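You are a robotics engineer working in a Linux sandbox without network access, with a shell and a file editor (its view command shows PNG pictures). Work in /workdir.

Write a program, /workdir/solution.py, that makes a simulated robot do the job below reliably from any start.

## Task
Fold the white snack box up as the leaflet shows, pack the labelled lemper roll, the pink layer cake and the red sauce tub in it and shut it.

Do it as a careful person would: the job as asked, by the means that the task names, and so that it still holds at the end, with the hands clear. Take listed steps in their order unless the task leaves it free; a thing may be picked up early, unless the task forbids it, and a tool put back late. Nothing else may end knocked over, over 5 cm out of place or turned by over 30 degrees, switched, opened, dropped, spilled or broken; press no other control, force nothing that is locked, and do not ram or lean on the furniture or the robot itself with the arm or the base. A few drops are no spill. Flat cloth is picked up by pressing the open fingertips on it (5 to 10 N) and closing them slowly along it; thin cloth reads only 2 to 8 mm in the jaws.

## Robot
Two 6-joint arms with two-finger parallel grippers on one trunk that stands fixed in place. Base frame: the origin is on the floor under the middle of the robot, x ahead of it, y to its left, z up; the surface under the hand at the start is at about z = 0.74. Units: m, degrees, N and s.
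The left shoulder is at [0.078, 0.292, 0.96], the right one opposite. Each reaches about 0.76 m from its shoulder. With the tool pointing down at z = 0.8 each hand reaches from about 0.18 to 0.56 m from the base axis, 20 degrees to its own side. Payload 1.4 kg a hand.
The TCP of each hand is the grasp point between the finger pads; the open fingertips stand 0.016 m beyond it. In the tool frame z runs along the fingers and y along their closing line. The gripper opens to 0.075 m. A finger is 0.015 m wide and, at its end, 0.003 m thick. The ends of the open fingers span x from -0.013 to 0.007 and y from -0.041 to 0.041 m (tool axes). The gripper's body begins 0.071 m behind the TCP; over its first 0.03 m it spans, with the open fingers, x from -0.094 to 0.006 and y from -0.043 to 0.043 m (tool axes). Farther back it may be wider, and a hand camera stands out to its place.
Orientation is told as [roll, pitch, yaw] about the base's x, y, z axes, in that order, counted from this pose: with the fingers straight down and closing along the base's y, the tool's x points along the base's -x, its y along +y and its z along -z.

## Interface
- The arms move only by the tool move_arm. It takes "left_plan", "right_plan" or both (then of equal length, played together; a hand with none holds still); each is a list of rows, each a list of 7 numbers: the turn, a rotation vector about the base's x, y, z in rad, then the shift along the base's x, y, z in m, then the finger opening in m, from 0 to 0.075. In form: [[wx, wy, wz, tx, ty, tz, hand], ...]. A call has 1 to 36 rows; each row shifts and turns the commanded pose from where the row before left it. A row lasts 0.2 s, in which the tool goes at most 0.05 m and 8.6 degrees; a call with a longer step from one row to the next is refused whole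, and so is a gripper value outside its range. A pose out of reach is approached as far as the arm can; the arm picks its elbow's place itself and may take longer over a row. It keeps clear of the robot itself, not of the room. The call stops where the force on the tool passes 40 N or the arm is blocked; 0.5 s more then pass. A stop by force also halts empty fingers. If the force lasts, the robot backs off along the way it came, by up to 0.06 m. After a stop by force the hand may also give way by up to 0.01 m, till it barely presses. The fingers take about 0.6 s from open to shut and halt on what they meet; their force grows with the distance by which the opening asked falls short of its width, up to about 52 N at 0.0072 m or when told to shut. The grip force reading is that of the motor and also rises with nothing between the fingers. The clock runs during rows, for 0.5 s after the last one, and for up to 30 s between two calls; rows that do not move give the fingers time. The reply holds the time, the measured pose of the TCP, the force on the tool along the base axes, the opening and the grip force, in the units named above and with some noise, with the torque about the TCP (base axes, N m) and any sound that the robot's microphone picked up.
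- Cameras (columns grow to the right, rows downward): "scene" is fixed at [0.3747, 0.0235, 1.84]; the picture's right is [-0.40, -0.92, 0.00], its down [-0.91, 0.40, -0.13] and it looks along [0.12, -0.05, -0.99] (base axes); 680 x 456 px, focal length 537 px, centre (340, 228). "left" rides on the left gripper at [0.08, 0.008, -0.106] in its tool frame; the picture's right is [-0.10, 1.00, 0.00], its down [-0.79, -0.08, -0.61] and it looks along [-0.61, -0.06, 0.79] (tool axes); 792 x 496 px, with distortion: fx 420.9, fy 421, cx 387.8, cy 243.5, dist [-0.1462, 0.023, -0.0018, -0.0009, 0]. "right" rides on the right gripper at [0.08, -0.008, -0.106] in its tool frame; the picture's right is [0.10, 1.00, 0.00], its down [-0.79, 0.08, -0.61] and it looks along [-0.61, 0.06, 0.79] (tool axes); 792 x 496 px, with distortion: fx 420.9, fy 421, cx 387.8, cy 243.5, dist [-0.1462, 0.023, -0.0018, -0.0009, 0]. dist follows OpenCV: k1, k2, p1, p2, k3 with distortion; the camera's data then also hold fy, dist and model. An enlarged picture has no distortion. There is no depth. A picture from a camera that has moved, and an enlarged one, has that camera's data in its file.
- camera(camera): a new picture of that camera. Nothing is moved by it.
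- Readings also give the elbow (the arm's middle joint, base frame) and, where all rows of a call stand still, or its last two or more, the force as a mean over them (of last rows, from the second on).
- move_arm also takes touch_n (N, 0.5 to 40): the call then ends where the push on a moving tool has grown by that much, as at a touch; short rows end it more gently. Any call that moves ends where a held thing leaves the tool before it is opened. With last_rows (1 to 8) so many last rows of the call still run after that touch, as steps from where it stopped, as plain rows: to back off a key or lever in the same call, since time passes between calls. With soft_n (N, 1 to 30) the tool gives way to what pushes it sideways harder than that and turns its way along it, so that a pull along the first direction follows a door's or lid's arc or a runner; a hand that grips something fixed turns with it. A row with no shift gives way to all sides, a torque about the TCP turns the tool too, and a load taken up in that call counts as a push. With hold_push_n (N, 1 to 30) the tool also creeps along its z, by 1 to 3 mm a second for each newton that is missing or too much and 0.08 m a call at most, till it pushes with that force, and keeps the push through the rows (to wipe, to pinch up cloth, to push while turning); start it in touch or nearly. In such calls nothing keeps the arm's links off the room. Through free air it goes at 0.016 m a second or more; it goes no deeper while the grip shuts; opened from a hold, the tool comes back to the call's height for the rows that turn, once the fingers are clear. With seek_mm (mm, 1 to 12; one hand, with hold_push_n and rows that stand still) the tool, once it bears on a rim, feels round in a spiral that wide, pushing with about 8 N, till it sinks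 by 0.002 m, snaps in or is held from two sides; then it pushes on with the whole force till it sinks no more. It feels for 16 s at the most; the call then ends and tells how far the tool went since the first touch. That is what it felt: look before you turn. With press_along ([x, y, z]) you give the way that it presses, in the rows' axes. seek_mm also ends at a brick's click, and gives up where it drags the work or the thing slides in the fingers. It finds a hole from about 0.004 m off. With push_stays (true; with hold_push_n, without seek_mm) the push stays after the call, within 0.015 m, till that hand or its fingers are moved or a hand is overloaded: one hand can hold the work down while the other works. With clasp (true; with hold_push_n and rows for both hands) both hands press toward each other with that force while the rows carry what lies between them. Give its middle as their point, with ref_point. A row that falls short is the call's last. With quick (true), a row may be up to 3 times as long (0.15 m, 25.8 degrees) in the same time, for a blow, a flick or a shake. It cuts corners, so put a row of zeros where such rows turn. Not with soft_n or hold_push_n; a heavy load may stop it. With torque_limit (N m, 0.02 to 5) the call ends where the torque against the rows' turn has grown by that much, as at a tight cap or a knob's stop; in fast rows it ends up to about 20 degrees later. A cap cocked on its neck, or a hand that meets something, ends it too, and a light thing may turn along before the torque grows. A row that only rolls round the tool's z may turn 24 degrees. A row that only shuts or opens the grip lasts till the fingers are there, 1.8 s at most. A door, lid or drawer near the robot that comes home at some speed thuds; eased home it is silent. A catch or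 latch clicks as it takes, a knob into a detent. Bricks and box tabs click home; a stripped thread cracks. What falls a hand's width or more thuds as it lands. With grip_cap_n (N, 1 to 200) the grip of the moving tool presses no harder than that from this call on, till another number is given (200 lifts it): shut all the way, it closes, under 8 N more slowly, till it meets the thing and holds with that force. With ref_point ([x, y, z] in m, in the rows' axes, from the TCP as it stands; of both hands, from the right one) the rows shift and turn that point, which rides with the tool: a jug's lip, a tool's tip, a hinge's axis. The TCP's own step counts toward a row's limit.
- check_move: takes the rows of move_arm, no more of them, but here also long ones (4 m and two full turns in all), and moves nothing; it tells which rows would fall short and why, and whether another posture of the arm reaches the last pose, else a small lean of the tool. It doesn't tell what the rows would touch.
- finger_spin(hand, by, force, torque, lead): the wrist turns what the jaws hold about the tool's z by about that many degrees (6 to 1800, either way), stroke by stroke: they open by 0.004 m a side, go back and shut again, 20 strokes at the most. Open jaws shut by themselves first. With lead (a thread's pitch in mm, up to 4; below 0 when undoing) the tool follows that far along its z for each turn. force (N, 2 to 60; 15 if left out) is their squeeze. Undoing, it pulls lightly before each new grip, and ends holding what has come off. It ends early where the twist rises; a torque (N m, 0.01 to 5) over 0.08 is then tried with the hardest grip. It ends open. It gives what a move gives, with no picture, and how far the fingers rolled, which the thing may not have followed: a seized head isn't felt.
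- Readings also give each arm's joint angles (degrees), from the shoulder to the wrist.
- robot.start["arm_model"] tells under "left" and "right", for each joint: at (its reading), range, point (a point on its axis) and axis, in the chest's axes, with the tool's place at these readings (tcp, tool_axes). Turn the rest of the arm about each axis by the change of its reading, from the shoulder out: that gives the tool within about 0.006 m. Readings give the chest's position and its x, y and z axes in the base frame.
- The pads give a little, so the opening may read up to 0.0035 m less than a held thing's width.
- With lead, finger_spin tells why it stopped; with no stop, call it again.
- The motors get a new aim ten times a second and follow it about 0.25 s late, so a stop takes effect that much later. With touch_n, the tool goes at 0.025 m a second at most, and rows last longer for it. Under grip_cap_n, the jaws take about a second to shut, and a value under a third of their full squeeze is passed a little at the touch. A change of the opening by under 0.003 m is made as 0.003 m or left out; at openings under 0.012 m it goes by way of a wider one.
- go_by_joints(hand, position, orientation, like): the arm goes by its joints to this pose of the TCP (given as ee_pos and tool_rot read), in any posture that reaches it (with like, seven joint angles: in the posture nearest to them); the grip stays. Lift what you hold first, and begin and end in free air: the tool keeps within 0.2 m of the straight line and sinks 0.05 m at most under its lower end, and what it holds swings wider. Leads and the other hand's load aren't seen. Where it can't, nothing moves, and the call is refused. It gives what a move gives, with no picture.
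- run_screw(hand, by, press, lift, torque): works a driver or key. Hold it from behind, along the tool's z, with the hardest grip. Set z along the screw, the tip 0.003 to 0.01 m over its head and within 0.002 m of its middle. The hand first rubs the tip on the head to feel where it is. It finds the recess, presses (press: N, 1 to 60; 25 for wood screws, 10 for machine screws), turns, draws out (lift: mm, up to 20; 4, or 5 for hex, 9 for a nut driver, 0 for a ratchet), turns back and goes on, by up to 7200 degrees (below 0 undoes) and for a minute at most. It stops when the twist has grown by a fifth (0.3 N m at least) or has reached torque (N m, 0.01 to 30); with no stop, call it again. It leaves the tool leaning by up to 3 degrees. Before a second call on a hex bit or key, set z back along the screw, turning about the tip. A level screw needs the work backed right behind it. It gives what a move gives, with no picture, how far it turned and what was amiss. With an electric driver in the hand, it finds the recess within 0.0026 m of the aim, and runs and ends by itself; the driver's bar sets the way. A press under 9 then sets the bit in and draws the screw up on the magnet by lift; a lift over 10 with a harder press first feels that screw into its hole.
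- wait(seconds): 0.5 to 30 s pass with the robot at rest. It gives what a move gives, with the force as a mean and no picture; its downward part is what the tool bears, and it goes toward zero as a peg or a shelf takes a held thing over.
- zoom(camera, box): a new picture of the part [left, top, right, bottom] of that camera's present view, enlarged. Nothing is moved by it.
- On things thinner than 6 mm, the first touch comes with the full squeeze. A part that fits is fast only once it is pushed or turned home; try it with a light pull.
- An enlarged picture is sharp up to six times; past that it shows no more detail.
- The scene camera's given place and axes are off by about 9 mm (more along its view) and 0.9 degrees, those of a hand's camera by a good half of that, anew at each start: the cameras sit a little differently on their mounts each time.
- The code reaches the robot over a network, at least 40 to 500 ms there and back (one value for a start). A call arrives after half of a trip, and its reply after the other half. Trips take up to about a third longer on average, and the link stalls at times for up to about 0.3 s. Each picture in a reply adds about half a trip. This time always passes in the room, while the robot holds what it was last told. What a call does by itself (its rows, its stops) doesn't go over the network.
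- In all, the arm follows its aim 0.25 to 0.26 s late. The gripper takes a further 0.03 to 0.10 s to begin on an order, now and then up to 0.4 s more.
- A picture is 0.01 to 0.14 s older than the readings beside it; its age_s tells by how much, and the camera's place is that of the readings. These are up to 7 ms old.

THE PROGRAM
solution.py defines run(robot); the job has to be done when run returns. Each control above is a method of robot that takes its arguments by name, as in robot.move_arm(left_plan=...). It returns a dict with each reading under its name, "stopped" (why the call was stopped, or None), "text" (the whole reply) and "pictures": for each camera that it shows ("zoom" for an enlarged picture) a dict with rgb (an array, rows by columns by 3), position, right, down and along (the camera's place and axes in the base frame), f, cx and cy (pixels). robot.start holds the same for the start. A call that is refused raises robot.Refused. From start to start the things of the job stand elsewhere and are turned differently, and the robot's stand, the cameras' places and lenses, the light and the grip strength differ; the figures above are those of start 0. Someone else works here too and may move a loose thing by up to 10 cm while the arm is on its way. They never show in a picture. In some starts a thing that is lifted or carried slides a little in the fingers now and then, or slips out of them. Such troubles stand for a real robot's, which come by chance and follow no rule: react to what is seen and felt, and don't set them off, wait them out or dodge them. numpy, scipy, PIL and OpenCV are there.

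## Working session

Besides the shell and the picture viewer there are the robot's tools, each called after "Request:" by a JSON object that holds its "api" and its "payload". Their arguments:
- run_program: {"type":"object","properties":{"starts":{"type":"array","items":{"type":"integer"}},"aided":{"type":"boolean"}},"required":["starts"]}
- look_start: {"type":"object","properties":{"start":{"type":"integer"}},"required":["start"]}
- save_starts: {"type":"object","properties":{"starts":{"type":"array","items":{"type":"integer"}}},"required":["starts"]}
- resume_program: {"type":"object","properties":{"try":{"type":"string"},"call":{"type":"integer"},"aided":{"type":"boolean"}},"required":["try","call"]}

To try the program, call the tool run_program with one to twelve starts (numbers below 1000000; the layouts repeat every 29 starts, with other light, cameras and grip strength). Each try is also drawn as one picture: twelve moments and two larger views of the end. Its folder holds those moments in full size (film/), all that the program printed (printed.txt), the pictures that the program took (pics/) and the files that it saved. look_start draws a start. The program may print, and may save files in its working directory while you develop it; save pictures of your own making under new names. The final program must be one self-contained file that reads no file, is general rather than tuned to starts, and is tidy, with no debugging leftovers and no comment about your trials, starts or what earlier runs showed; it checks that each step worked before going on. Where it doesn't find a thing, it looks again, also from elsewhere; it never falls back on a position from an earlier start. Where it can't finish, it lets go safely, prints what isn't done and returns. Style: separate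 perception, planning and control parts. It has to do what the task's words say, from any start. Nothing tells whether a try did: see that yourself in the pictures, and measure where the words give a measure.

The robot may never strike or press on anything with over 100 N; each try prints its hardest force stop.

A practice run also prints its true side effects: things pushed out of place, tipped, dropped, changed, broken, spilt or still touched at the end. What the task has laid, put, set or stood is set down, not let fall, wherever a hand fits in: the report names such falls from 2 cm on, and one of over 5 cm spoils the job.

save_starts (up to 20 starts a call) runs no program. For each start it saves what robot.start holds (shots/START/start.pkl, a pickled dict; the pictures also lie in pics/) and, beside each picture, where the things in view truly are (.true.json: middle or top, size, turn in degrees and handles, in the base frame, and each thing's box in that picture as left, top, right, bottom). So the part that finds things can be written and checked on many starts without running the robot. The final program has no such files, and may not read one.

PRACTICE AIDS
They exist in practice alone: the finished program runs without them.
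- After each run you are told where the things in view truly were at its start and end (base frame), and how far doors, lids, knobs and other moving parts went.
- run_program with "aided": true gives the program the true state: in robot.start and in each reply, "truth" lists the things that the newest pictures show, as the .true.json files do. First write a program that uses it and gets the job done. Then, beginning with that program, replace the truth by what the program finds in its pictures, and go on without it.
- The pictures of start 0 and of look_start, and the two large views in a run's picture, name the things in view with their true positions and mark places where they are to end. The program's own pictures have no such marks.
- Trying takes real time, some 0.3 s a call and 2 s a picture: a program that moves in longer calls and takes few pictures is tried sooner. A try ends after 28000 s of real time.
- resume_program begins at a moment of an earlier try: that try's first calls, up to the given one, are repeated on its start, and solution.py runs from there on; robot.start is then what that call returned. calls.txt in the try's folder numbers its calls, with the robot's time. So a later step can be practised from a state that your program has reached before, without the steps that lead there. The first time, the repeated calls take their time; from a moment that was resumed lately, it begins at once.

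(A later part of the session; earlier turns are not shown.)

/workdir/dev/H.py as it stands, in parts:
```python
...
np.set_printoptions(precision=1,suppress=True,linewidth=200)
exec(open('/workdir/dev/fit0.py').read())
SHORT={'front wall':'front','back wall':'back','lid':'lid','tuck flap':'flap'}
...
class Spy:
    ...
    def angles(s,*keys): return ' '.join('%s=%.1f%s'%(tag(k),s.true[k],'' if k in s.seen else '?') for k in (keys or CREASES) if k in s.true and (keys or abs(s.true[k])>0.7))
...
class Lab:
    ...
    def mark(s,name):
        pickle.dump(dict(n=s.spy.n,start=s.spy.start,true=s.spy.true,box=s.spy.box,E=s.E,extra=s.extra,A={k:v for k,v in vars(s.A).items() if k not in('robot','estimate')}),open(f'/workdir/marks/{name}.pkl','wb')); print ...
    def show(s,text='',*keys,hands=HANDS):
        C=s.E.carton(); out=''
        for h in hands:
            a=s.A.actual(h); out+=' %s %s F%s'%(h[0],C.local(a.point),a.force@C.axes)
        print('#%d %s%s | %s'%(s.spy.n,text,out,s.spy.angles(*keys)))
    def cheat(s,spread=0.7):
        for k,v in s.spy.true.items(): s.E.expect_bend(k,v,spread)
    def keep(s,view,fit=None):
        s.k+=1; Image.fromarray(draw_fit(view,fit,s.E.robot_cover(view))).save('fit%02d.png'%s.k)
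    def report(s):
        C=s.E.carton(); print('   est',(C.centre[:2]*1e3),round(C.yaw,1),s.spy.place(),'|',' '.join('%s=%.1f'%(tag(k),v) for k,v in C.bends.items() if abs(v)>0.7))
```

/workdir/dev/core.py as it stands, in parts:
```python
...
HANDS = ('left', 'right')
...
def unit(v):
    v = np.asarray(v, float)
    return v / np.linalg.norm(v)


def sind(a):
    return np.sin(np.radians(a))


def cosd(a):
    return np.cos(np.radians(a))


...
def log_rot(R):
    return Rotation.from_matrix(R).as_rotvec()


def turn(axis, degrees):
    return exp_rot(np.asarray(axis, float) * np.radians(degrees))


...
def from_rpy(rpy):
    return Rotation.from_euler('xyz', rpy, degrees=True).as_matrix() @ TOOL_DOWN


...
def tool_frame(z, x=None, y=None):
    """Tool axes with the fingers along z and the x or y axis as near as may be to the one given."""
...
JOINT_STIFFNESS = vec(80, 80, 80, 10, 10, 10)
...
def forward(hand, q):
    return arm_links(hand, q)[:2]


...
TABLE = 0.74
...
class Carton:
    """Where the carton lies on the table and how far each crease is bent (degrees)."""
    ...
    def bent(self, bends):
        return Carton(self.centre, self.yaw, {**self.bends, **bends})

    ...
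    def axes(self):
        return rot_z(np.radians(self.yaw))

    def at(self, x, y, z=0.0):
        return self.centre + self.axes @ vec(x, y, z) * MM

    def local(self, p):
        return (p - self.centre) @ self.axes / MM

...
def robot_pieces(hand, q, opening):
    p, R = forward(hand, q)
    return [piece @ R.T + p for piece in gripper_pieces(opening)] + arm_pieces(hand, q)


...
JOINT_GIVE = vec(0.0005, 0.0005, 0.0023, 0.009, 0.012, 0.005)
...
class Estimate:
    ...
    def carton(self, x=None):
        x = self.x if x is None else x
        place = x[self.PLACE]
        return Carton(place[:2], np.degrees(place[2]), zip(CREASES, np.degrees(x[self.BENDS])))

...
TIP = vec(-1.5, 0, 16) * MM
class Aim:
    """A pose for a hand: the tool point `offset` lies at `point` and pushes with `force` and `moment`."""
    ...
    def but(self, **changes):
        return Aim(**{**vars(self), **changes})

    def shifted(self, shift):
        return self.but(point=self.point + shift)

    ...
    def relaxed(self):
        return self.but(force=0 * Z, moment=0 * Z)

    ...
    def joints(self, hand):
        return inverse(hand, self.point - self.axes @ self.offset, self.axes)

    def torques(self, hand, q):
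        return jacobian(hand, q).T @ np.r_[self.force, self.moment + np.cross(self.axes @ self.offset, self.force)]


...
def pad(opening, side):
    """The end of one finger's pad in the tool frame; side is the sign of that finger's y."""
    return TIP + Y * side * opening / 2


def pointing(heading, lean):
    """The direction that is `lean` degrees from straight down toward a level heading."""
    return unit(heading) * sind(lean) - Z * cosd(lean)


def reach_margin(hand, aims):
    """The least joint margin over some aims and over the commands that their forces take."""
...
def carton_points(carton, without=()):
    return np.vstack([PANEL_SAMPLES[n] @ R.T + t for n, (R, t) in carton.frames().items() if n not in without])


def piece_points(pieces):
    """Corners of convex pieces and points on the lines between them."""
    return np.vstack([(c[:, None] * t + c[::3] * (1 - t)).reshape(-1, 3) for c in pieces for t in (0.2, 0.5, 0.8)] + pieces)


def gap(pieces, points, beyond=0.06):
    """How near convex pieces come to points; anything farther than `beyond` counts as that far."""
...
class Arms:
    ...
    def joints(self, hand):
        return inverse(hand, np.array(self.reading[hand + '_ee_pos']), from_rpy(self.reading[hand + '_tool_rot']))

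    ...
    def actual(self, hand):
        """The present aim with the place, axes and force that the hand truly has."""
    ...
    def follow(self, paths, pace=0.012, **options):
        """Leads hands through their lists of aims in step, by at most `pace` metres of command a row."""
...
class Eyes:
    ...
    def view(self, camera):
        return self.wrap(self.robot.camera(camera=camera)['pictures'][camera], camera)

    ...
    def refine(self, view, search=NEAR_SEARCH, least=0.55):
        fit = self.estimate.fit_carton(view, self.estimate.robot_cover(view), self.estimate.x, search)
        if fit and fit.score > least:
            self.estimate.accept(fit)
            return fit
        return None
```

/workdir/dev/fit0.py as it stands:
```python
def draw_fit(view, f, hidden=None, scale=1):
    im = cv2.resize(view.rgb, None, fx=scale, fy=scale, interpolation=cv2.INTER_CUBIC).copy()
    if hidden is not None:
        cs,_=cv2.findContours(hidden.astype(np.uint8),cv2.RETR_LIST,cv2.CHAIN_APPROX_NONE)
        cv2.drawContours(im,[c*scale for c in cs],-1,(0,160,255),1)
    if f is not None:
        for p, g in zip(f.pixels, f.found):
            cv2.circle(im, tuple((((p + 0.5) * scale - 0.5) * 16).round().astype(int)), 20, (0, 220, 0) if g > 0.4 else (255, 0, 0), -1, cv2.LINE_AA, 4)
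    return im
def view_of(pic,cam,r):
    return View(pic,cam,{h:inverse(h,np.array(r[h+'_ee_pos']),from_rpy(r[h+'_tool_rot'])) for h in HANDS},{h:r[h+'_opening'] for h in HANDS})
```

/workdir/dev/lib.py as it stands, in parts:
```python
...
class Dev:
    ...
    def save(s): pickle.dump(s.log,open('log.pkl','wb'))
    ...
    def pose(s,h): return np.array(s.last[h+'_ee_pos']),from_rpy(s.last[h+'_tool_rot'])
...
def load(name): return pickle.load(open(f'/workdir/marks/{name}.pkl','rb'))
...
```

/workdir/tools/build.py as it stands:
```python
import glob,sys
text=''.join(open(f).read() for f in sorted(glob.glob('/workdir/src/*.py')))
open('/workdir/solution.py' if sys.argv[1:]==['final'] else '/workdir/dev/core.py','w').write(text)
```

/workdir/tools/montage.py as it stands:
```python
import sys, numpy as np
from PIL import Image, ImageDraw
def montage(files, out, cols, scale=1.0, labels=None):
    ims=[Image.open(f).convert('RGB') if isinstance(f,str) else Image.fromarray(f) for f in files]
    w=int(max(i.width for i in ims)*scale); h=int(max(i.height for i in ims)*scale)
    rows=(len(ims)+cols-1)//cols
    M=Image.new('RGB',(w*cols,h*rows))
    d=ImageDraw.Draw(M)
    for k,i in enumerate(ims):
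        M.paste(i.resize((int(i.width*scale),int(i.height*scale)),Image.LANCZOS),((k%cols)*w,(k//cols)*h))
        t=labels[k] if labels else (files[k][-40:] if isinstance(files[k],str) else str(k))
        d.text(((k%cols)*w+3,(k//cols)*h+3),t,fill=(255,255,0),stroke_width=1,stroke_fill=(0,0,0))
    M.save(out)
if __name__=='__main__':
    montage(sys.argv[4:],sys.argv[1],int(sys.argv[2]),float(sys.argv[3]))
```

```bash
cd /workdir; cat > solution.py <<'E'
import sys; sys.path.insert(0,'/workdir/dev')
from H import *
def run(robot):
    L=Lab(robot,'loaded'); A,E,I=L.A,L.E,L.I; C=E.carton(); ex,ey=C.axes[:,0],C.axes[:,1]
    h,o='left','right'; hold=A.aim[o].relaxed(); lift=A.aim[h].relaxed()
    hinge=C.at(30,-61.5,1.5)
    def dirs(t): return ey*cosd(t)-Z*sind(t), ey*sind(t)+Z*cosd(t)
    def go(a,t):
        A.follow({h:[a],o:[hold.but(force=-27*Z-ey*max(a.force@ey-5,0))]}); b=A.actual(h)
        L.show('arc %d M=%.0f'%(t,np.cross(b.point-hinge,b.force)@-ex*1e3),'front',hands=[h])
    for t in (6,12,18,24,30):
        i,n=dirs(t); go(lift.but(point=hinge-0.0645*i-0.0015*n,force=16*i+n*5.3*min(t/13,1)),t)
    go(A.aim[h].relaxed().shifted(-0.015*ey),0)
    t0=L.spy.true['front']; R=tool_frame(pointing(ey,25),x=-X); g=0.03
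    hook=Aim(0,R,g,pad(g,-np.sign(R[:,1]@ey))-0.012*Z)
    i,n=dirs(t0); edge=hinge-0.0645*i-0.0015*n
    go(hook.but(point=edge-0.01*ey),t0)
    for t in (t0,t0+13,40,50,60,70,80,90,100):
        i,n=dirs(t); d=unit(n+0.5*i*cosd(t))
        go(hook.but(point=hinge-0.0645*i-0.0015*n,force=d/(d@n)*5.5*min((t-t0)/13,1)+ey*1.0),t)
        if t in (60,100):
            a=A.aim[h]; i,n=dirs(t-20); go(hook.but(point=hinge-0.0645*i-0.0015*n),0); go(a,t)
    i,n=dirs(t-22); go(hook.but(point=hinge-0.0645*i-0.0015*n),0)
    v=I.view(h); L.cheat(); f=I.refine(v); L.keep(v,f); L.report()
    L.mark('lifted')
E
python3 tools/build.py
```

```text
(no output)
```

Request:
{"api": "resume_program", "payload": {"try": "runs/026_start28", "call": 33, "aided": true}}

```text
start 28: the program crashed; ended at 63 s after 4 calls; force stops 0; side effects: sb box is still touched; picture: runs/027_start28/film.png
truly, at the start (base frame, m): white snack box middle [0.458, -0.008, 0.741], turned 179.0 degrees; labelled lemper roll middle [0.538, 0.311, 0.757], turned -80.0 degrees; white snack box inside top [0.458, -0.012, 0.743], turned 179.0 degrees; pink layer cake middle [0.326, 0.187, 0.751], turned 53.0 degrees; red sauce tub middle [0.518, -0.384, 0.753], turned -85.0 degrees; white snack box right lid wing middle [0.343, -0.192, 0.741], turned to 0.0 degrees (shut 90.0, open 0.0); white snack box right back ear middle [0.334, -0.097, 0.741], turned to 0.0 degrees (shut 90.0, open 0.0); white snack box lid middle [0.454, -0.194, 0.741], turned to -0.0 degrees (shut 90.0, open 0.0); white snack box back wall middle [0.456, -0.102, 0.741], turned to -0.0 degrees (shut 90.0, open 0.0); white snack box tuck flap middle [0.452, -0.283, 0.741], turned to -0.0 degrees (shut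 90.0, open 0.0); white snack box right front ear middle [0.338, 0.088, 0.741], turned to -0.0 degrees (shut 90.0, open 0.0); white snack box right outer wall middle [0.327, -0.005, 0.741], turned to 0.0 degrees (shut 90.0, open 0.0); white snack box right wall top middle [0.292, -0.004, 0.741], turned to 0.0 degrees (shut 90.0, open 0.0); white snack box right inner wall middle [0.256, -0.003, 0.741], turned to 0.0 degrees (shut 90.0, open 0.0); white snack box left lid wing middle [0.565, -0.197, 0.741], turned to 0.0 degrees (shut 90.0, open 0.0); white snack box front wall middle [0.461, 0.086, 0.741], turned to 0.0 degrees (shut 90.0, open 0.0)
truly, at the end (base frame, m): white snack box middle [0.458, -0.008, 0.741], turned 179.0 degrees; labelled lemper roll middle [0.538, 0.311, 0.757], turned -80.0 degrees; white snack box inside top [0.458, -0.012, 0.743], turned 179.0 degrees; pink layer cake middle [0.326, 0.187, 0.751], turned 53.0 degrees; red sauce tub middle [0.518, -0.384, 0.753], turned -85.0 degrees; white snack box front wall middle [0.461, 0.086, 0.743], turned to 2.3 degrees (shut 90.0, open 0.0); white snack box back wall middle [0.456, -0.102, 0.741], turned to -0.0 degrees (shut 90.0, open 0.0); white snack box right front ear middle [0.338, 0.088, 0.743], turned to 0.0 degrees (shut 90.0, open 0.0); white snack box right back ear middle [0.334, -0.097, 0.742], turned to 0.0 degrees (shut 90.0, open 0.0); white snack box right outer wall middle [0.327, -0.005, 0.742], turned to 0.0 degrees (shut 90.0, open 0.0); white snack box lid middle [0.454, -0.194, 0.742], turned to 0.0 degrees (shut 90.0, open 0.0); white snack box right wall top middle [0.292, -0.004, 0.742], turned to -0.0 degrees (shut 90.0, open 0.0); white snack box left back ear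 middle [0.579, -0.103, 0.742], turned to 0.0 degrees (shut 90.0, open 0.0); white snack box left front ear middle [0.583, 0.082, 0.743], turned to -0.0 degrees (shut 90.0, open 0.0); white snack box right lid wing middle [0.343, -0.192, 0.742], turned to 0.0 degrees (shut 90.0, open 0.0); white snack box left outer wall middle [0.589, -0.011, 0.742], turned to 0.0 degrees (shut 90.0, open 0.0)
truly, parts that move: white snack box right lid wing turns from 90 (shut) to 0 (open) degrees: 0 at the start, 0 to 0 on the way, 0 at the end; white snack box right back ear turns from 90 (shut) to 0 (open) degrees: 0 at the start, 0 to 0 on the way, 0 at the end; white snack box lid turns from 90 (shut) to 0 (open) degrees: -0 at the start, -0 to -0 on the way, 0 at the end; white snack box back wall turns from 90 (shut) to 0 (open) degrees: -0 at the start, -0 to -0 on the way, -0 at the end; white snack box tuck flap turns from 90 (shut) to 0 (open) degrees: -0 at the start, -0 to -0 on the way, -0 at the end; white snack box right front ear turns from 90 (shut) to 0 (open) degrees: -0 at the start, -0 to -0 on the way, 0 at the end; white snack box right outer wall turns from 90 (shut) to 0 (open) degrees: 0 at the start, 0 to 0 on the way, 0 at the end; white snack box right wall top turns from 90 (shut) to 0 (open) degrees: 0 at the start, 0 to 0 on the way, -0 at the end
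#34 arc 6 M=161 l [  34.  -125.9    2.7] F[-0.2 15.9  2.2] | front=3.4
#35 arc 12 M=294 l [  33.9 -124.9   11.8] F[-0.3 16.6  1.9] | front=11.3
#36 arc 18 M=333 l [  34.2 -123.9   15.9] F[-0.2 16.6  1.5] | front=15.2
  NOTE 37 stops so far: 1
  NOTE 37 stopped in row 1 (left hand): the arm was blocked; the commanded pose is now the measured one
Traceback (most recent call last):
  File "solution.py", line 12, in run
    i,n=dirs(t); go(lift.but(point=hinge-0.0645*i-0.0015*n,force=16*i+n*5.3*min(t/13,1)),t)
                 ~~^^^^^^^^^^^^^^^^^^^^^^^^^^^^^^^^^^^^^^^^^^^^^^^^^^^^^^^^^^^^^^^^^^^^^^^^
  File "solution.py", line 9, in go
    A.follow({h:[a],o:[hold.but(force=-27*Z-ey*max(a.force@ey-5,0))]}); b=A.actual(h)
    ~~~~~~~~^^^^^^^^^^^^^^^^^^^^^^^^^^^^^^^^^^^^^^^^^^^^^^^^^^^^^^^^^^
  File "/workdir/dev/core.py", line 819, in follow
    self.play(steps, **options)
    ~~~~~~~~~^^^^^^^^^^^^^^^^^^
  File "/workdir/dev/core.py", line 852, in play
    raise Setback('the arm was held up: %s' % (self.reading['stopped'] or 'out of reach'))
core.Setback: the arm was held up: stopped in row 1 (left hand): the arm was blocked; the commanded pose is now the measured one
```

```bash
cd /workdir; cat > /tmp/w.py <<'E'
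import sys; sys.path.insert(0,'/workdir/dev')
from L import *
m=pickle.load(open('marks/loaded.pkl','rb')); E=m['E']; C=E.carton(); ey=C.axes[:,1]; lift=m['A']['aim']['left']; hinge=C.at(30,-61.5,1.5)
def dev(h,a):
    q=a.joints(h); dq=a.torques(h,q)*(1/JOINT_STIFFNESS+JOINT_GIVE); p,R=forward(h,q); p1,R1=forward(h,q+dq)
    return round(np.linalg.norm(p1-p)*1e3),round(np.degrees(np.linalg.norm(log_rot(R1@R.T))),1),np.degrees(dq).round(1)
for N,T,t in ((14,7.5,12),(14,7.5,20),(16,5.3,12),(16,5.3,18),(16,5.3,24)):
    i,n=ey*cosd(t)-Z*sind(t), ey*sind(t)+Z*cosd(t)
    print(N,T,t,dev('left',lift.but(point=hinge-0.0645*i,force=N*i+n*T*min(t/13,1))))
print(dev('right',m['A']['aim']['right']))
for run in ('020_start28','021_start28','022_start28','023_start22'):
    log=pickle.load(open(f'runs/{run}/log.pkl','rb'))
    for h in HANDS:
        d=[(np.linalg.norm(r[h+'_ee_pos']-cmd[h][0])*1e3,np.degrees(np.linalg.norm(log_rot(from_rpy(r[h+'_tool_rot'])@cmd[h][1].T))),r['stopped']) for _,k,r,_,cmd in log if 'left_ee_pos' in r]
        print(run,h,max(x[0] for x in d),max(x[1] for x in d),[x for x in d if x[2]])
E
python3 /tmp/w.py; grep -l blocked runs/*/printed.txt; grep -h blocked runs/*/printed.txt | cut -c1-200
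```

```text
14 7.5 12 (98, np.float64(20.4), array([  4.2,  -1.9,  -2.2,  -7.1, -17.2,   4. ]))
14 7.5 20 (98, np.float64(20.5), array([  4.4,  -1.4,  -2. ,  -7.8, -17.3,   4.1]))
16 5.3 12 (101, np.float64(21.3), array([  4.6,  -1.2,  -2. ,  -8.3, -18.1,   4.3]))
16 5.3 18 (99, np.float64(21.1), array([  4.7,  -0.8,  -1.8,  -8.6, -17.9,   4.2]))
16 5.3 24 (95, np.float64(20.3), array([  4.7,  -0.3,  -1.5,  -9. , -17.3,   4.1]))
(100, np.float64(14.0), array([2.5, 7.9, 4.1, 1.8, 0.2, 0. ]))
020_start28 left 110.84068669456823 21.406332551833927 []
020_start28 right 99.65226662512025 14.041894933136602 []
021_start28 left 110.4427641660779 21.373163524068772 []
021_start28 right 100.37845318007177 14.07303370440791 []
022_start28 left 0.20000000000000573 0.0 []
022_start28 right 62.594856462810405 9.722824470225818 []
023_start22 left 0.1414213562373013 0.0 []
023_start22 right 60.27665632312065 9.341125376314329 []
runs/027_start28/printed.txt
  NOTE 37 stopped in row 1 (left hand): the arm was blocked; the commanded pose is now the measured one
core.Setback: the arm was held up: stopped in row 1 (left hand): the arm was blocked; the commanded pose is now the measured one
```

```bash
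cd /workdir; ls runs/027_start28/film runs/027_start28; cat runs/027_start28/calls.txt | tail -5; python3 -c "
from PIL import Image
import glob
f=sorted(glob.glob('runs/027_start28/film/*'))
print(f, Image.open('runs/027_start28/film.png').size)
Image.open('runs/027_start28/film.png').crop((0,Image.open('runs/027_start28/film.png').size[1]-520,1600,Image.open('runs/027_start28/film.png').size[1])).save('view/a.png')"
```

```text
runs/027_start28:
calls.txt
film
film.png
printed.txt
solution.py

runs/027_start28/film:
00_44s.png
01_44s.png
02_52s.png
03_52s.png
04_52s.png
05_52s.png
06_58s.png
07_58s.png
08_58s.png
09_58s.png
10_63s.png
11_63s.png
33 58.0 s move_arm
34 59.3 s move_arm
35 60.1 s move_arm
36 61.0 s move_arm
37 62.4 s move_arm
['runs/027_start28/film/00_44s.png', 'runs/027_start28/film/01_44s.png', 'runs/027_start28/film/02_52s.png', 'runs/027_start28/film/03_52s.png', 'runs/027_start28/film/04_52s.png', 'runs/027_start28/film/05_52s.png', 'runs/027_start28/film/06_58s.png', 'runs/027_start28/film/07_58s.png', 'runs/027_start28/film/08_58s.png', 'runs/027_start28/film/09_58s.png', 'runs/027_start28/film/10_63s.png', 'runs/027_start28/film/11_63s.png'] (1280, 1000)
```

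View /workdir/view/a.png

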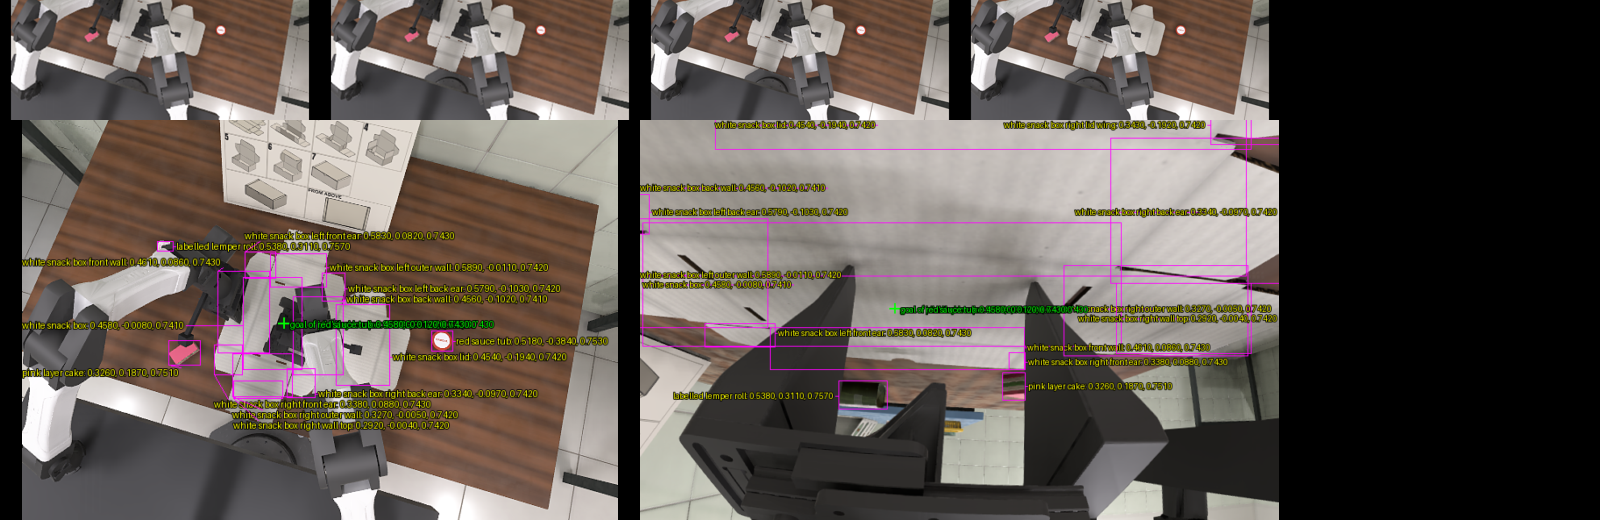

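```bash
cd /workdir; python3 - <<'E'
s=open('solution.py').read()
s=s.replace("(6,12,18,24,30)","(6,12,17,21)").replace("force=16*i+n*5.3","force=13.8*i+n*5.3")
s=s.replace("""    hook=Aim(0,R,g,pad(g,-np.sign(R[:,1]@ey))-0.012*Z)
    i,n=dirs(t0); edge=hinge-0.0645*i-0.0015*n
    go(hook.but(point=edge-0.01*ey),t0)
    for t in (t0,t0+13,40,50,60,70,80,90,100):
        i,n=dirs(t); d=unit(n+0.5*i*cosd(t))
        go(hook.but(point=hinge-0.0645*i-0.0015*n,force=d/(d@n)*5.5*min((t-t0)/13,1)+ey*1.0),t)
""","""    hook=Aim(0,R,g,pad(g,-np.sign(R[:,1]@ey)))
    i,n=dirs(t0); edge=hinge-0.0645*i-0.0015*n
    go(hook.but(point=C.at(30,-130,0),force=-1.5*Z),t0)
    go(hook.but(point=C.at(30,-122,0),force=-1*Z+4*ey),t0)
    hook=hook.but(offset=hook.offset-0.004*Z)
    for t in (t0+6,t0+13,25,32,40,50,60,70,80,90,100):
        i,n=dirs(t); d=unit(ey+0.25*Z)
        go(hook.but(point=hinge-0.0645*i-0.0015*n,force=d/max(d@n,0.5)*5.5*min((t-t0)/10,1)+ey*1.0),t)
""")
open('solution.py','w').write(s)
E
```

```text
(no output)
```

Request:
{"api": "resume_program", "payload": {"try": "runs/026_start28", "call": 33, "aided": true}}

```text
start 28: the program ran to its end; ended at 87 s after 24 calls; force stops 0; side effects: sb box is still touched; picture: runs/028_start28/film.png
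truly, at the start (base frame, m): white snack box middle [0.458, -0.008, 0.741], turned 179.0 degrees; labelled lemper roll middle [0.538, 0.311, 0.757], turned -80.0 degrees; white snack box inside top [0.458, -0.012, 0.743], turned 179.0 degrees; pink layer cake middle [0.326, 0.187, 0.751], turned 53.0 degrees; red sauce tub middle [0.518, -0.384, 0.753], turned -85.0 degrees; white snack box right lid wing middle [0.343, -0.192, 0.741], turned to 0.0 degrees (shut 90.0, open 0.0); white snack box right back ear middle [0.334, -0.097, 0.741], turned to 0.0 degrees (shut 90.0, open 0.0); white snack box lid middle [0.454, -0.194, 0.741], turned to -0.0 degrees (shut 90.0, open 0.0); white snack box back wall middle [0.456, -0.102, 0.741], turned to -0.0 degrees (shut 90.0, open 0.0); white snack box tuck flap middle [0.452, -0.283, 0.741], turned to -0.0 degrees (shut 90.0, open 0.0); white snack box right front ear middle [0.338, 0.088, 0.741], turned to -0.0 degrees (shut 90.0, open 0.0); white snack box right outer wall middle [0.327, -0.005, 0.741], turned to 0.0 degrees (shut 90.0, open 0.0); white snack box right wall top middle [0.292, -0.004, 0.741], turned to 0.0 degrees (shut 90.0, open 0.0); white snack box right inner wall middle [0.256, -0.003, 0.741], turned to 0.0 degrees (shut 90.0, open 0.0); white snack box left lid wing middle [0.565, -0.197, 0.741], turned to 0.0 degrees (shut 90.0, open 0.0); white snack box front wall middle [0.461, 0.086, 0.741], turned to 0.0 degrees (shut 90.0, open 0.0)
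truly, at the end (base frame, m): white snack box middle [0.458, -0.008, 0.741], turned 179.0 degrees; labelled lemper roll middle [0.538, 0.311, 0.757], turned -80.0 degrees; white snack box inside top [0.458, -0.012, 0.743], turned 179.0 degrees; pink layer cake middle [0.326, 0.187, 0.751], turned 53.0 degrees; red sauce tub middle [0.518, -0.384, 0.753], turned -85.0 degrees; white snack box back wall middle [0.456, -0.102, 0.741], turned to 0.0 degrees (shut 90.0, open 0.0); white snack box front wall middle [0.46, 0.077, 0.763], turned to 42.3 degrees (shut 90.0, open 0.0); white snack box right back ear middle [0.334, -0.098, 0.742], turned to 0.0 degrees (shut 90.0, open 0.0); white snack box right front ear middle [0.338, 0.08, 0.762], turned to -0.0 degrees (shut 90.0, open 0.0); white snack box right outer wall middle [0.327, -0.005, 0.742], turned to 0.2 degrees (shut 90.0, open 0.0); white snack box lid middle [0.454, -0.194, 0.742], turned to 0.0 degrees (shut 90.0, open 0.0); white snack box right wall top middle [0.292, -0.004, 0.742], turned to -0.0 degrees (shut 90.0, open 0.0); white snack box left back ear middle [0.579, -0.104, 0.742], turned to 0.0 degrees (shut 90.0, open 0.0); white snack box right lid wing middle [0.343, -0.192, 0.742], turned to 0.0 degrees (shut 90.0, open 0.0); white snack box left front ear middle [0.583, 0.074, 0.762], turned to -0.0 degrees (shut 90.0, open 0.0); white snack box left outer wall middle [0.589, -0.011, 0.742], turned to 0.1 degrees (shut 90.0, open 0.0)
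truly, parts that move: white snack box right lid wing turns from 90 (shut) to 0 (open) degrees: 0 at the start, 0 to 0 on the way, 0 at the end; white snack box right back ear turns from 90 (shut) to 0 (open) degrees: 0 at the start, 0 to 0 on the way, 0 at the end; white snack box lid turns from 90 (shut) to 0 (open) degrees: -0 at the start, -0 to -0 on the way, 0 at the end; white snack box back wall turns from 90 (shut) to 0 (open) degrees: -0 at the start, -0 to 1.4 on the way, 0 at the end; white snack box tuck flap turns from 90 (shut) to 0 (open) degrees: -0 at the start, -0 to -0 on the way, -0 at the end; white snack box right front ear turns from 90 (shut) to 0 (open) degrees: -0 at the start, -0 to -0 on the way, -0 at the end; white snack box right outer wall turns from 90 (shut) to 0 (open) degrees: 0 at the start, 0 to 0.2 on the way, 0.2 at the end; white snack box right wall top turns from 90 (shut) to 0 (open) degrees: 0 at the start, 0 to 0 on the way, -0 at the end
#34 arc 6 M=179 l [  33.6 -125.6    2.3] F[-0.3 13.6  2.6] | front=3.0
#35 arc 12 M=292 l [  33.5 -124.5   12.7] F[-0.4 14.5  2.1] | front=11.8
#36 arc 17 M=335 l [  34.  -123.8   16.1] F[-0.3 14.5  2. ] | front=15.1
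#37 arc 21 M=349 l [  33.6 -123.    18. ] F[-0.3 14.5  1.8] | front=17.0
#38 arc 0 M=45 l [  30.3 -134.9   21.8] F[-0.  -0.5  0.8] | front=1.5
#39 arc 1 M=-133 l [  30.6 -131.8    0.3] F[-0.1  0.6 -1.9] | front=1.5
#40 arc 1 M=-106 l [  32.2 -124.     0.5] F[-0.2  4.3 -1.6] | front=1.6
#41 arc 7 M=175 l [  32.  -126.1    6.5] F[-0.3  7.3  2.1] | front=3.6
#42 arc 14 M=317 l [  32.8 -125.2   16.6] F[-0.6 12.1  2.1] | front=13.4
#43 arc 25 M=397 l [  32.8 -123.5   23.8] F[-0.4  9.6  3. ] | front=18.1
#44 arc 32 M=413 l [  32.6 -121.5   30.6] F[-0.3  8.9  2.6] | front=22.3
#45 arc 40 M=400 l [  32.7 -113.7   41. ] F[-0.4  8.   1.6] | front=37.7
#46 arc 50 M=381 l [  31.6 -100.8   50.5] F[-0.4  6.5  1.6] | front=52.3
#47 arc 60 M=332 l [ 31.7 -87.   58.2] F[-0.2  5.1  1.8] | front=66.6
#48 arc 0 M=-11 l [  29.7 -113.    43.3] F[-0.1  0.6 -0.7] | front=39.7
#49 arc 60 M=246 l [ 31.  -80.5  59.1] F[-0.2  3.5  2.3] | front=72.1
#50 arc 70 M=228 l [ 31.2 -70.6  64.3] F[-0.2  3.3  2.1] | front=81.0
#51 arc 80 M=104 l [ 31.5 -47.7  75. ] F[-0.4  1.6  1.2] | front=43.1
#52 arc 90 M=83 l [ 26.  -27.6  86.4] F[ 0.1  0.8 -0.4] | front=42.3
#53 arc 100 M=175 l [ 27.1 -14.8  89.7] F[-0.1  1.3 -1.3] | front=42.3
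#54 arc 0 M=-21 l [ 30.2 -71.6  65.5] F[-0.3 -0.3  0. ] | front=42.3
#55 arc 100 M=124 l [ 26.8 -14.1  88.6] F[-0.1  1.  -0.9] | front=42.3
#56 arc 0 M=-27 l [ 30.3 -74.3  63.3] F[-0.1 -0.5  0.5] | front=42.3
   est [459.7  -3.8] -180.7 box [458  -8 741] yaw 179.0 tilt 0 | front=42.4
MARK lifted 57
```

```bash
cd /workdir; cat > solution.py <<'E'
import sys; sys.path.insert(0,'/workdir/dev')
from H import *
def run(robot):
    L=Lab(robot,'lifted'); A,E,I=L.A,L.E,L.I; C=E.carton(); ex,ey=C.axes[:,0],C.axes[:,1]
    h,o='left','right'; hold=A.aim[o].relaxed(); hook=A.aim[h].relaxed()
    hook=hook.but(offset=hook.offset+0.004*Z)
    hinge=C.at(30,-61.5,1.5); r=0.05
    def dirs(t): return ey*cosd(t)-Z*sind(t), ey*sind(t)+Z*cosd(t)
    def at(t,T): i,n=dirs(t); return hook.but(point=hinge-r*i-0.0015*n,force=n*T)
    def go(aims,txt):
        A.follow({h:aims,o:[hold.but(force=-25*Z-ey*max(a.force@ey-4,0)) for a in aims]},pace=0.02); b=A.actual(h)
        print('#%d t=%.0f %s M=%.0f'%(L.spy.n,L.spy.time,txt,np.cross(b.point-hinge,b.force)@-ex*1e3),C.local(b.point)[1:],L.spy.angles('front'))
    def wait(s): A.reading=L.spy.wait(seconds=s); print('      wait',s,L.spy.angles('front'))
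    go([hook.but(point=C.at(30,-130,70)),at(20,0)],'down'); 
    for top,holds in ((75,()),(75,(2,10)),(95,()),(95,(10,)),(115,()),(135,()),(150,()),(150,(10,))):
        t0=L.spy.true['front']; ts=np.arange(t0,top,10)
        go([at(t,4.5*min((t-t0)/30,1)) for t in ts]+[at(top,4.5)],'to %d'%top)
        for s in holds: wait(s)
        now=L.spy.true['front']
        go([at(t,0) for t in np.arange(now-10,max(now-75,15),-10)],'off')
        wait(5)
    L.mark('creased')
E
python3 tools/build.py
```

```text
(no output)
```

Request:
{"api": "resume_program", "payload": {"try": "runs/028_start28", "call": 57, "aided": true}}

```text
start 28: the program ran to its end; ended at 204 s after 29 calls; force stops 0; side effects: sb box is still touched; picture: runs/029_start28/film.png
truly, at the start (base frame, m): white snack box middle [0.458, -0.008, 0.741], turned 179.0 degrees; labelled lemper roll middle [0.538, 0.311, 0.757], turned -80.0 degrees; white snack box inside top [0.458, -0.012, 0.743], turned 179.0 degrees; pink layer cake middle [0.326, 0.187, 0.751], turned 53.0 degrees; red sauce tub middle [0.518, -0.384, 0.753], turned -85.0 degrees; white snack box right lid wing middle [0.343, -0.192, 0.741], turned to 0.0 degrees (shut 90.0, open 0.0); white snack box right back ear middle [0.334, -0.097, 0.741], turned to 0.0 degrees (shut 90.0, open 0.0); white snack box lid middle [0.454, -0.194, 0.741], turned to -0.0 degrees (shut 90.0, open 0.0); white snack box back wall middle [0.456, -0.102, 0.741], turned to -0.0 degrees (shut 90.0, open 0.0); white snack box tuck flap middle [0.452, -0.283, 0.741], turned to -0.0 degrees (shut 90.0, open 0.0); white snack box right front ear middle [0.338, 0.088, 0.741], turned to -0.0 degrees (shut 90.0, open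 0.0); white snack box right outer wall middle [0.327, -0.005, 0.741], turned to 0.0 degrees (shut 90.0, open 0.0); white snack box right wall top middle [0.292, -0.004, 0.741], turned to 0.0 degrees (shut 90.0, open 0.0); white snack box right inner wall middle [0.256, -0.003, 0.741], turned to 0.0 degrees (shut 90.0, open 0.0); white snack box left lid wing middle [0.565, -0.197, 0.741], turned to 0.0 degrees (shut 90.0, open 0.0); white snack box front wall middle [0.461, 0.086, 0.741], turned to 0.0 degrees (shut 90.0, open 0.0)
truly, at the end (base frame, m): white snack box middle [0.458, -0.008, 0.741], turned 179.0 degrees; labelled lemper roll middle [0.538, 0.311, 0.757], turned -80.0 degrees; white snack box inside top [0.458, -0.012, 0.743], turned 179.0 degrees; pink layer cake middle [0.326, 0.187, 0.751], turned 53.0 degrees; red sauce tub middle [0.518, -0.384, 0.753], turned -85.0 degrees; white snack box front wall middle [0.46, 0.058, 0.773], turned to 81.9 degrees (shut 90.0, open 0.0); white snack box back wall middle [0.456, -0.103, 0.741], turned to 0.0 degrees (shut 90.0, open 0.0); white snack box right front ear middle [0.338, 0.061, 0.772], turned to -1.1 degrees (shut 90.0, open 0.0); white snack box right back ear middle [0.334, -0.098, 0.742], turned to 0.0 degrees (shut 90.0, open 0.0); white snack box right outer wall middle [0.327, -0.005, 0.742], turned to 0.0 degrees (shut 90.0, open 0.0); white snack box lid middle [0.454, -0.195, 0.741], turned to -0.0 degrees (shut 90.0, open 0.0); white snack box right wall top middle [0.291, -0.004, 0.742], turned to -0.0 degrees (shut 90.0, open 0.0); white snack box left back ear middle [0.578, -0.104, 0.742], turned to 0.0 degrees (shut 90.0, open 0.0); white snack box left front ear middle [0.582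, 0.055, 0.772], turned to -1.1 degrees (shut 90.0, open 0.0); white snack box right lid wing middle [0.342, -0.193, 0.741], turned to 0.0 degrees (shut 90.0, open 0.0); white snack box left outer wall middle [0.589, -0.012, 0.742], turned to 0.0 degrees (shut 90.0, open 0.0)
truly, parts that move: white snack box right lid wing turns from 90 (shut) to 0 (open) degrees: 0 at the start, 0 to 0 on the way, 0 at the end; white snack box right back ear turns from 90 (shut) to 0 (open) degrees: 0 at the start, 0 to 0 on the way, 0 at the end; white snack box lid turns from 90 (shut) to 0 (open) degrees: -0 at the start, -0 to -0 on the way, -0 at the end; white snack box back wall turns from 90 (shut) to 0 (open) degrees: -0 at the start, -0 to 1.4 on the way, 0 at the end; white snack box tuck flap turns from 90 (shut) to 0 (open) degrees: -0 at the start, -0 to -0 on the way, -0 at the end; white snack box right front ear turns from 90 (shut) to 0 (open) degrees: -0 at the start, -6.5 to -0 on the way, -1.1 at the end; white snack box right outer wall turns from 90 (shut) to 0 (open) degrees: 0 at the start, 0 to 0.2 on the way, 0 at the end; white snack box right wall top turns from 90 (shut) to 0 (open) degrees: 0 at the start, 0 to 0 on the way, -0 at the end
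#58 t=89 down M=-54 [-108.7   20.7] front=42.3
#59 t=91 to 75 M=141 [-69.   48.9] front=80.2
#60 t=93 off M=-42 [-108.3   20.4] front=42.3
      wait 5 front=42.3
#62 t=100 to 75 M=145 [-68.6  50.2] front=81.1
      wait 2 front=81.1
      wait 10 front=81.3
#65 t=116 off M=-44 [-107.5   21.8] front=42.3
      wait 5 front=42.3
#67 t=123 to 95 M=182 [-58.3  48.7] front=92.9
#68 t=126 off M=-58 [-106.9   24.3] front=45.9
      wait 5 front=45.9
#70 t=133 to 95 M=163 [-56.4  48.8] front=95.0
      wait 10 front=95.4
#72 t=146 off M=-50 [-106.    25.7] front=55.1
      wait 5 front=55.1
#74 t=154 to 115 M=225 [-40.6  47.8] front=112.9
#75 t=156 off M=13 [-99.   33.8] front=59.0
      wait 5 front=59.0
#77 t=164 to 135 M=251 [-24.7  40.4] front=132.2
#78 t=167 off M=13 [-85.6  42.8] front=67.0
      wait 5 front=66.9
#80 t=175 to 150 M=445 [-20.3  37.5] front=137.4
#81 t=177 off M=14 [-81.7  45.3] front=73.1
      wait 5 front=73.1
#83 t=185 to 150 M=454 [-19.9  38.1] front=137.5
      wait 10 front=138.0
#85 t=198 off M=13 [-81.6  45.1] front=81.9
      wait 5 front=81.9
MARK creased 86
```

```bash
cd /workdir
python3 - <<'E'
s=open('solution.py').read()
s=s.replace("'lifted'","'creased'").replace("L.mark('creased')","L.mark('creased2')")
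s=s.replace("    go([hook.but(point=C.at(30,-130,70)),at(20,0)],'down'); \n","")
s=s.replace("((75,()),(75,(2,10)),(95,()),(95,(10,)),(115,()),(135,()),(150,()),(150,(10,)))","((135,(10,)),(135,(30,)),(135,(30,30)))")
s=s.replace("max(now-75,15)","60")
s=s.replace("    L.mark(","""    L.mark('creased2')
    a=hook.but(opening=0.0,offset=TIP,axes=tool_frame(-Z,x=-X))
    A.follow({h:[A.aim[h].shifted(0.05*Z),a.but(point=C.at(30,-40,90)),a.but(point=C.at(30,-40,40))]},pace=0.02)
    for y,z in ((-80,35),(-100,15)):
        A.follow({h:[a.but(point=C.at(30,y,z),force=-2*ey-1.5*Z)]}); L.show('back','front'); wait(3)
        A.follow({h:[a.but(point=C.at(30,-60,40)),a.but(point=C.at(30,-40,40))]}); L.show('off','front'); wait(10)
    #""")
open('solution.py','w').write(s)
E
```

```text
(no output)
```

Request:
{"api": "resume_program", "payload": {"try": "runs/029_start28", "call": 86, "aided": true}}

```text
start 28: the program ran to its end; ended at 376 s after 22 calls; force stops 0; side effects: sb box is still touched; picture: runs/030_start28/film.png
truly, at the start (base frame, m): white snack box middle [0.458, -0.008, 0.741], turned 179.0 degrees; labelled lemper roll middle [0.538, 0.311, 0.757], turned -80.0 degrees; white snack box inside top [0.458, -0.012, 0.743], turned 179.0 degrees; pink layer cake middle [0.326, 0.187, 0.751], turned 53.0 degrees; red sauce tub middle [0.518, -0.384, 0.753], turned -85.0 degrees; white snack box right lid wing middle [0.343, -0.192, 0.741], turned to 0.0 degrees (shut 90.0, open 0.0); white snack box right back ear middle [0.334, -0.097, 0.741], turned to 0.0 degrees (shut 90.0, open 0.0); white snack box lid middle [0.454, -0.194, 0.741], turned to -0.0 degrees (shut 90.0, open 0.0); white snack box back wall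 middle [0.456, -0.102, 0.741], turned to -0.0 degrees (shut 90.0, open 0.0); white snack box tuck flap middle [0.452, -0.283, 0.741], turned to -0.0 degrees (shut 90.0, open 0.0); white snack box right front ear middle [0.338, 0.088, 0.741], turned to -0.0 degrees (shut 90.0, open 0.0); white snack box right outer wall middle [0.327, -0.005, 0.741], turned to 0.0 degrees (shut 90.0, open 0.0); white snack box right wall top middle [0.292, -0.004, 0.741], turned to 0.0 degrees (shut 90.0, open 0.0); white snack box right inner wall middle [0.256, -0.003, 0.741], turned to 0.0 degrees (shut 90.0, open 0.0); white snack box left lid wing middle [0.565, -0.197, 0.741], turned to 0.0 degrees (shut 90.0, open 0.0); white snack box front wall middle [0.461, 0.086, 0.741], turned to 0.0 degrees (shut 90.0, open 0.0)
truly, at the end (base frame, m): white snack box middle [0.458, -0.009, 0.741], turned 179.0 degrees; labelled lemper roll middle [0.538, 0.311, 0.757], turned -80.0 degrees; white snack box inside top [0.458, -0.013, 0.743], turned 179.0 degrees; pink layer cake middle [0.326, 0.187, 0.751], turned 53.0 degrees; red sauce tub middle [0.518, -0.384, 0.753], turned -85.0 degrees; white snack box back wall middle [0.456, -0.103, 0.741], turned to 0.0 degrees (shut 90.0, open 0.0); white snack box front wall middle [0.46, 0.079, 0.76], turned to 35.0 degrees (shut 90.0, open 0.0); white snack box right back ear middle [0.333, -0.098, 0.742], turned to 0.0 degrees (shut 90.0, open 0.0); white snack box right front ear middle [0.338, 0.082, 0.759], turned to -1.0 degrees (shut 90.0, open 0.0); white snack box right outer wall middle [0.327, -0.005, 0.742], turned to 0.0 degrees (shut 90.0, open 0.0); white snack box lid middle [0.453, -0.195, 0.741], turned to -0.0 degrees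 (shut 90.0, open 0.0); white snack box right wall top middle [0.291, -0.005, 0.742], turned to -0.0 degrees (shut 90.0, open 0.0); white snack box left back ear middle [0.578, -0.104, 0.742], turned to 0.0 degrees (shut 90.0, open 0.0); white snack box right lid wing middle [0.342, -0.193, 0.741], turned to 0.0 degrees (shut 90.0, open 0.0); white snack box left front ear middle [0.583, 0.076, 0.759], turned to -1.0 degrees (shut 90.0, open 0.0); white snack box left outer wall middle [0.589, -0.012, 0.742], turned to 0.0 degrees (shut 90.0, open 0.0)
truly, parts that move: white snack box right lid wing turns from 90 (shut) to 0 (open) degrees: 0 at the start, 0 to 0 on the way, 0 at the end; white snack box right back ear turns from 90 (shut) to 0 (open) degrees: 0 at the start, 0 to 0 on the way, 0 at the end; white snack box lid turns from 90 (shut) to 0 (open) degrees: -0 at the start, -0 to -0 on the way, -0 at the end; white snack box back wall turns from 90 (shut) to 0 (open) degrees: -0 at the start, -0 to 0.4 on the way, 0 at the end; white snack box tuck flap turns from 90 (shut) to 0 (open) degrees: -0 at the start, -0 to -0 on the way, -0 at the end; white snack box right front ear turns from 90 (shut) to 0 (open) degrees: -0 at the start, -6.5 to -0 on the way, -1 at the end; white snack box right outer wall turns from 90 (shut) to 0 (open) degrees: 0 at the start, 0 to 0.2 on the way, 0 at the end; white snack box right wall top turns from 90 (shut) to 0 (open) degrees: 0 at the start, 0 to 0 on the way, -0 at the end
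#87 t=206 to 135 M=205 [-18.9  40.8] front=132.7
      wait 10 front=132.9
#89 t=219 off M=13 [-85.7  43.5] front=81.9
      wait 5 front=81.9
#91 t=227 to 135 M=208 [-19.7  40.8] front=131.9
      wait 30 front=132.4
#93 t=260 off M=18 [-86.2  42.5] front=81.9
      wait 5 front=81.9
#95 t=267 to 135 M=224 [-20.2  40.9] front=131.5
      wait 30 front=132.2
      wait 30 front=132.6
#98 t=331 off M=20 [-86.3  42.8] front=81.9
      wait 5 front=81.9
MARK creased2 99
#101 back l [ 30.1 -83.9  30.6] F[-0.2 -1.4 -0.2] r [28.5 39.3  6.6] F[ -0.3  -0.5 -26.4] | front=46.9
      wait 3 front=47.0
#103 off l [ 27.9 -41.4  41.6] F[ 0.2  0.4 -0.5] r [28.2 39.5  6.7] F[ -0.3  -0.6 -26.4] | front=65.6
      wait 10 front=65.6
#105 back l [ 28.4 -99.4  13.4] F[ 0.  -2.  -0.9] r [28.5 39.4  6.6] F[ -0.3  -0.5 -26.4] | front=14.1
      wait 3 front=13.6
#107 off l [ 26.6 -40.5  43.2] F[ 0.2  0.4 -1. ] r [28.5 39.4  6.6] F[ -0.3  -0.5 -26.4] | front=35.0
      wait 10 front=35.0
```

```bash
cd /workdir; cat >> dev/L.py <<'E'
def pcs(h,a,cmd=False):
    q=a.joints(h)
    if q is None: return None
    if cmd: q=q+a.torques(h,q)*(1/JOINT_STIFFNESS+JOINT_GIVE)
    return robot_pieces(h,q,a.opening)
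def cgap(h,a,C,without=(),fingers=True):
    p=pcs(h,a)
    return -99 if p is None else gap(p if fingers else p[2:],carton_points(C,without))*1e3
def tgap(h,a):
    p=pcs(h,a)
    return -99 if p is None else (np.vstack(p[2:])[:,2].min()-TABLE)*1e3
def agap(l,r,cmd=False):
    a,b=pcs('left',l,cmd),pcs('right',r,cmd)
    return -99 if a is None or b is None else gap(a,piece_points(b),0.12)*1e3
def xmin(h,a,cmd=True):
    p=pcs(h,a,cmd)
    if p is None: return -99
    P=np.vstack(p[:-2]); P=P[P[:,2]<1.0]
    return P[:,0].min()*1e3
E
cat > /tmp/s.py <<'E'
import sys; sys.path.insert(0,'/workdir/dev')
from L import *
import itertools
for cx in (0.42,0.45):
  C0=Carton((cx,0),180).bent({'front':83}); ex,ey=C0.axes[:,0],C0.axes[:,1]
  out=[]
  for x,y,head,lean,roll in itertools.product((125,150,175),(-30,0),(90,120,150),(10,20,30,40),range(0,360,45)):
    hd=turn(Z,head)@ex; z=pointing(hd,lean)
    a=Aim(C0.at(x,y,3),tool_frame(z,x=turn(Z,roll)@ex),0.0,force=-20*Z)
    m=reach_margin('left',[a])
    if m<8: continue
    g=min(cgap('left',a,C0.bent({'back':t,'lid':6}),['base',('outer',1),('rim',1),('inner',1)]) for t in (70,90,105,120,138))
    if g>5: out.append((round(g),x,y,head,lean,roll,round(m),round(tgap('left',a)),round(xmin('left',a))))
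  print(cx,len(out))
  for x in (125,150,175): print(sorted([o for o in out if o[1]==x],reverse=True)[:5])
E
python3 /tmp/s.py
```

```text
0.42 48
[]
[(16, 150, -30, 150, 40, 225, 24, 26, 77), (15, 150, 0, 150, 40, 225, 31, 26, 79), (15, 150, 0, 150, 40, 180, 11, 3, 70), (15, 150, -30, 150, 30, 225, 30, 44, 91), (14, 150, 0, 150, 40, 270, 34, 38, 94)]
[(39, 175, 0, 150, 40, 225, 30, 26, 59), (33, 175, -30, 150, 40, 225, 23, 26, 58), (32, 175, -30, 150, 30, 225, 29, 44, 71), (31, 175, 0, 150, 40, 270, 33, 38, 74), (28, 175, 0, 150, 40, 180, 17, 3, 51)]
0.45 43
[]
[(16, 150, -30, 150, 40, 225, 26, 26, 100), (15, 150, 0, 150, 40, 225, 33, 26, 102), (15, 150, -30, 150, 30, 225, 33, 44, 114), (14, 150, 0, 150, 40, 270, 36, 38, 118), (13, 150, -30, 150, 40, 270, 29, 38, 116)]
[(39, 175, 0, 150, 40, 225, 31, 26, 83), (33, 175, -30, 150, 40, 225, 25, 26, 81), (32, 175, -30, 150, 30, 225, 31, 44, 95), (31, 175, 0, 150, 40, 270, 34, 38, 98), (28, 175, 0, 150, 40, 180, 10, 3, 74)]
```

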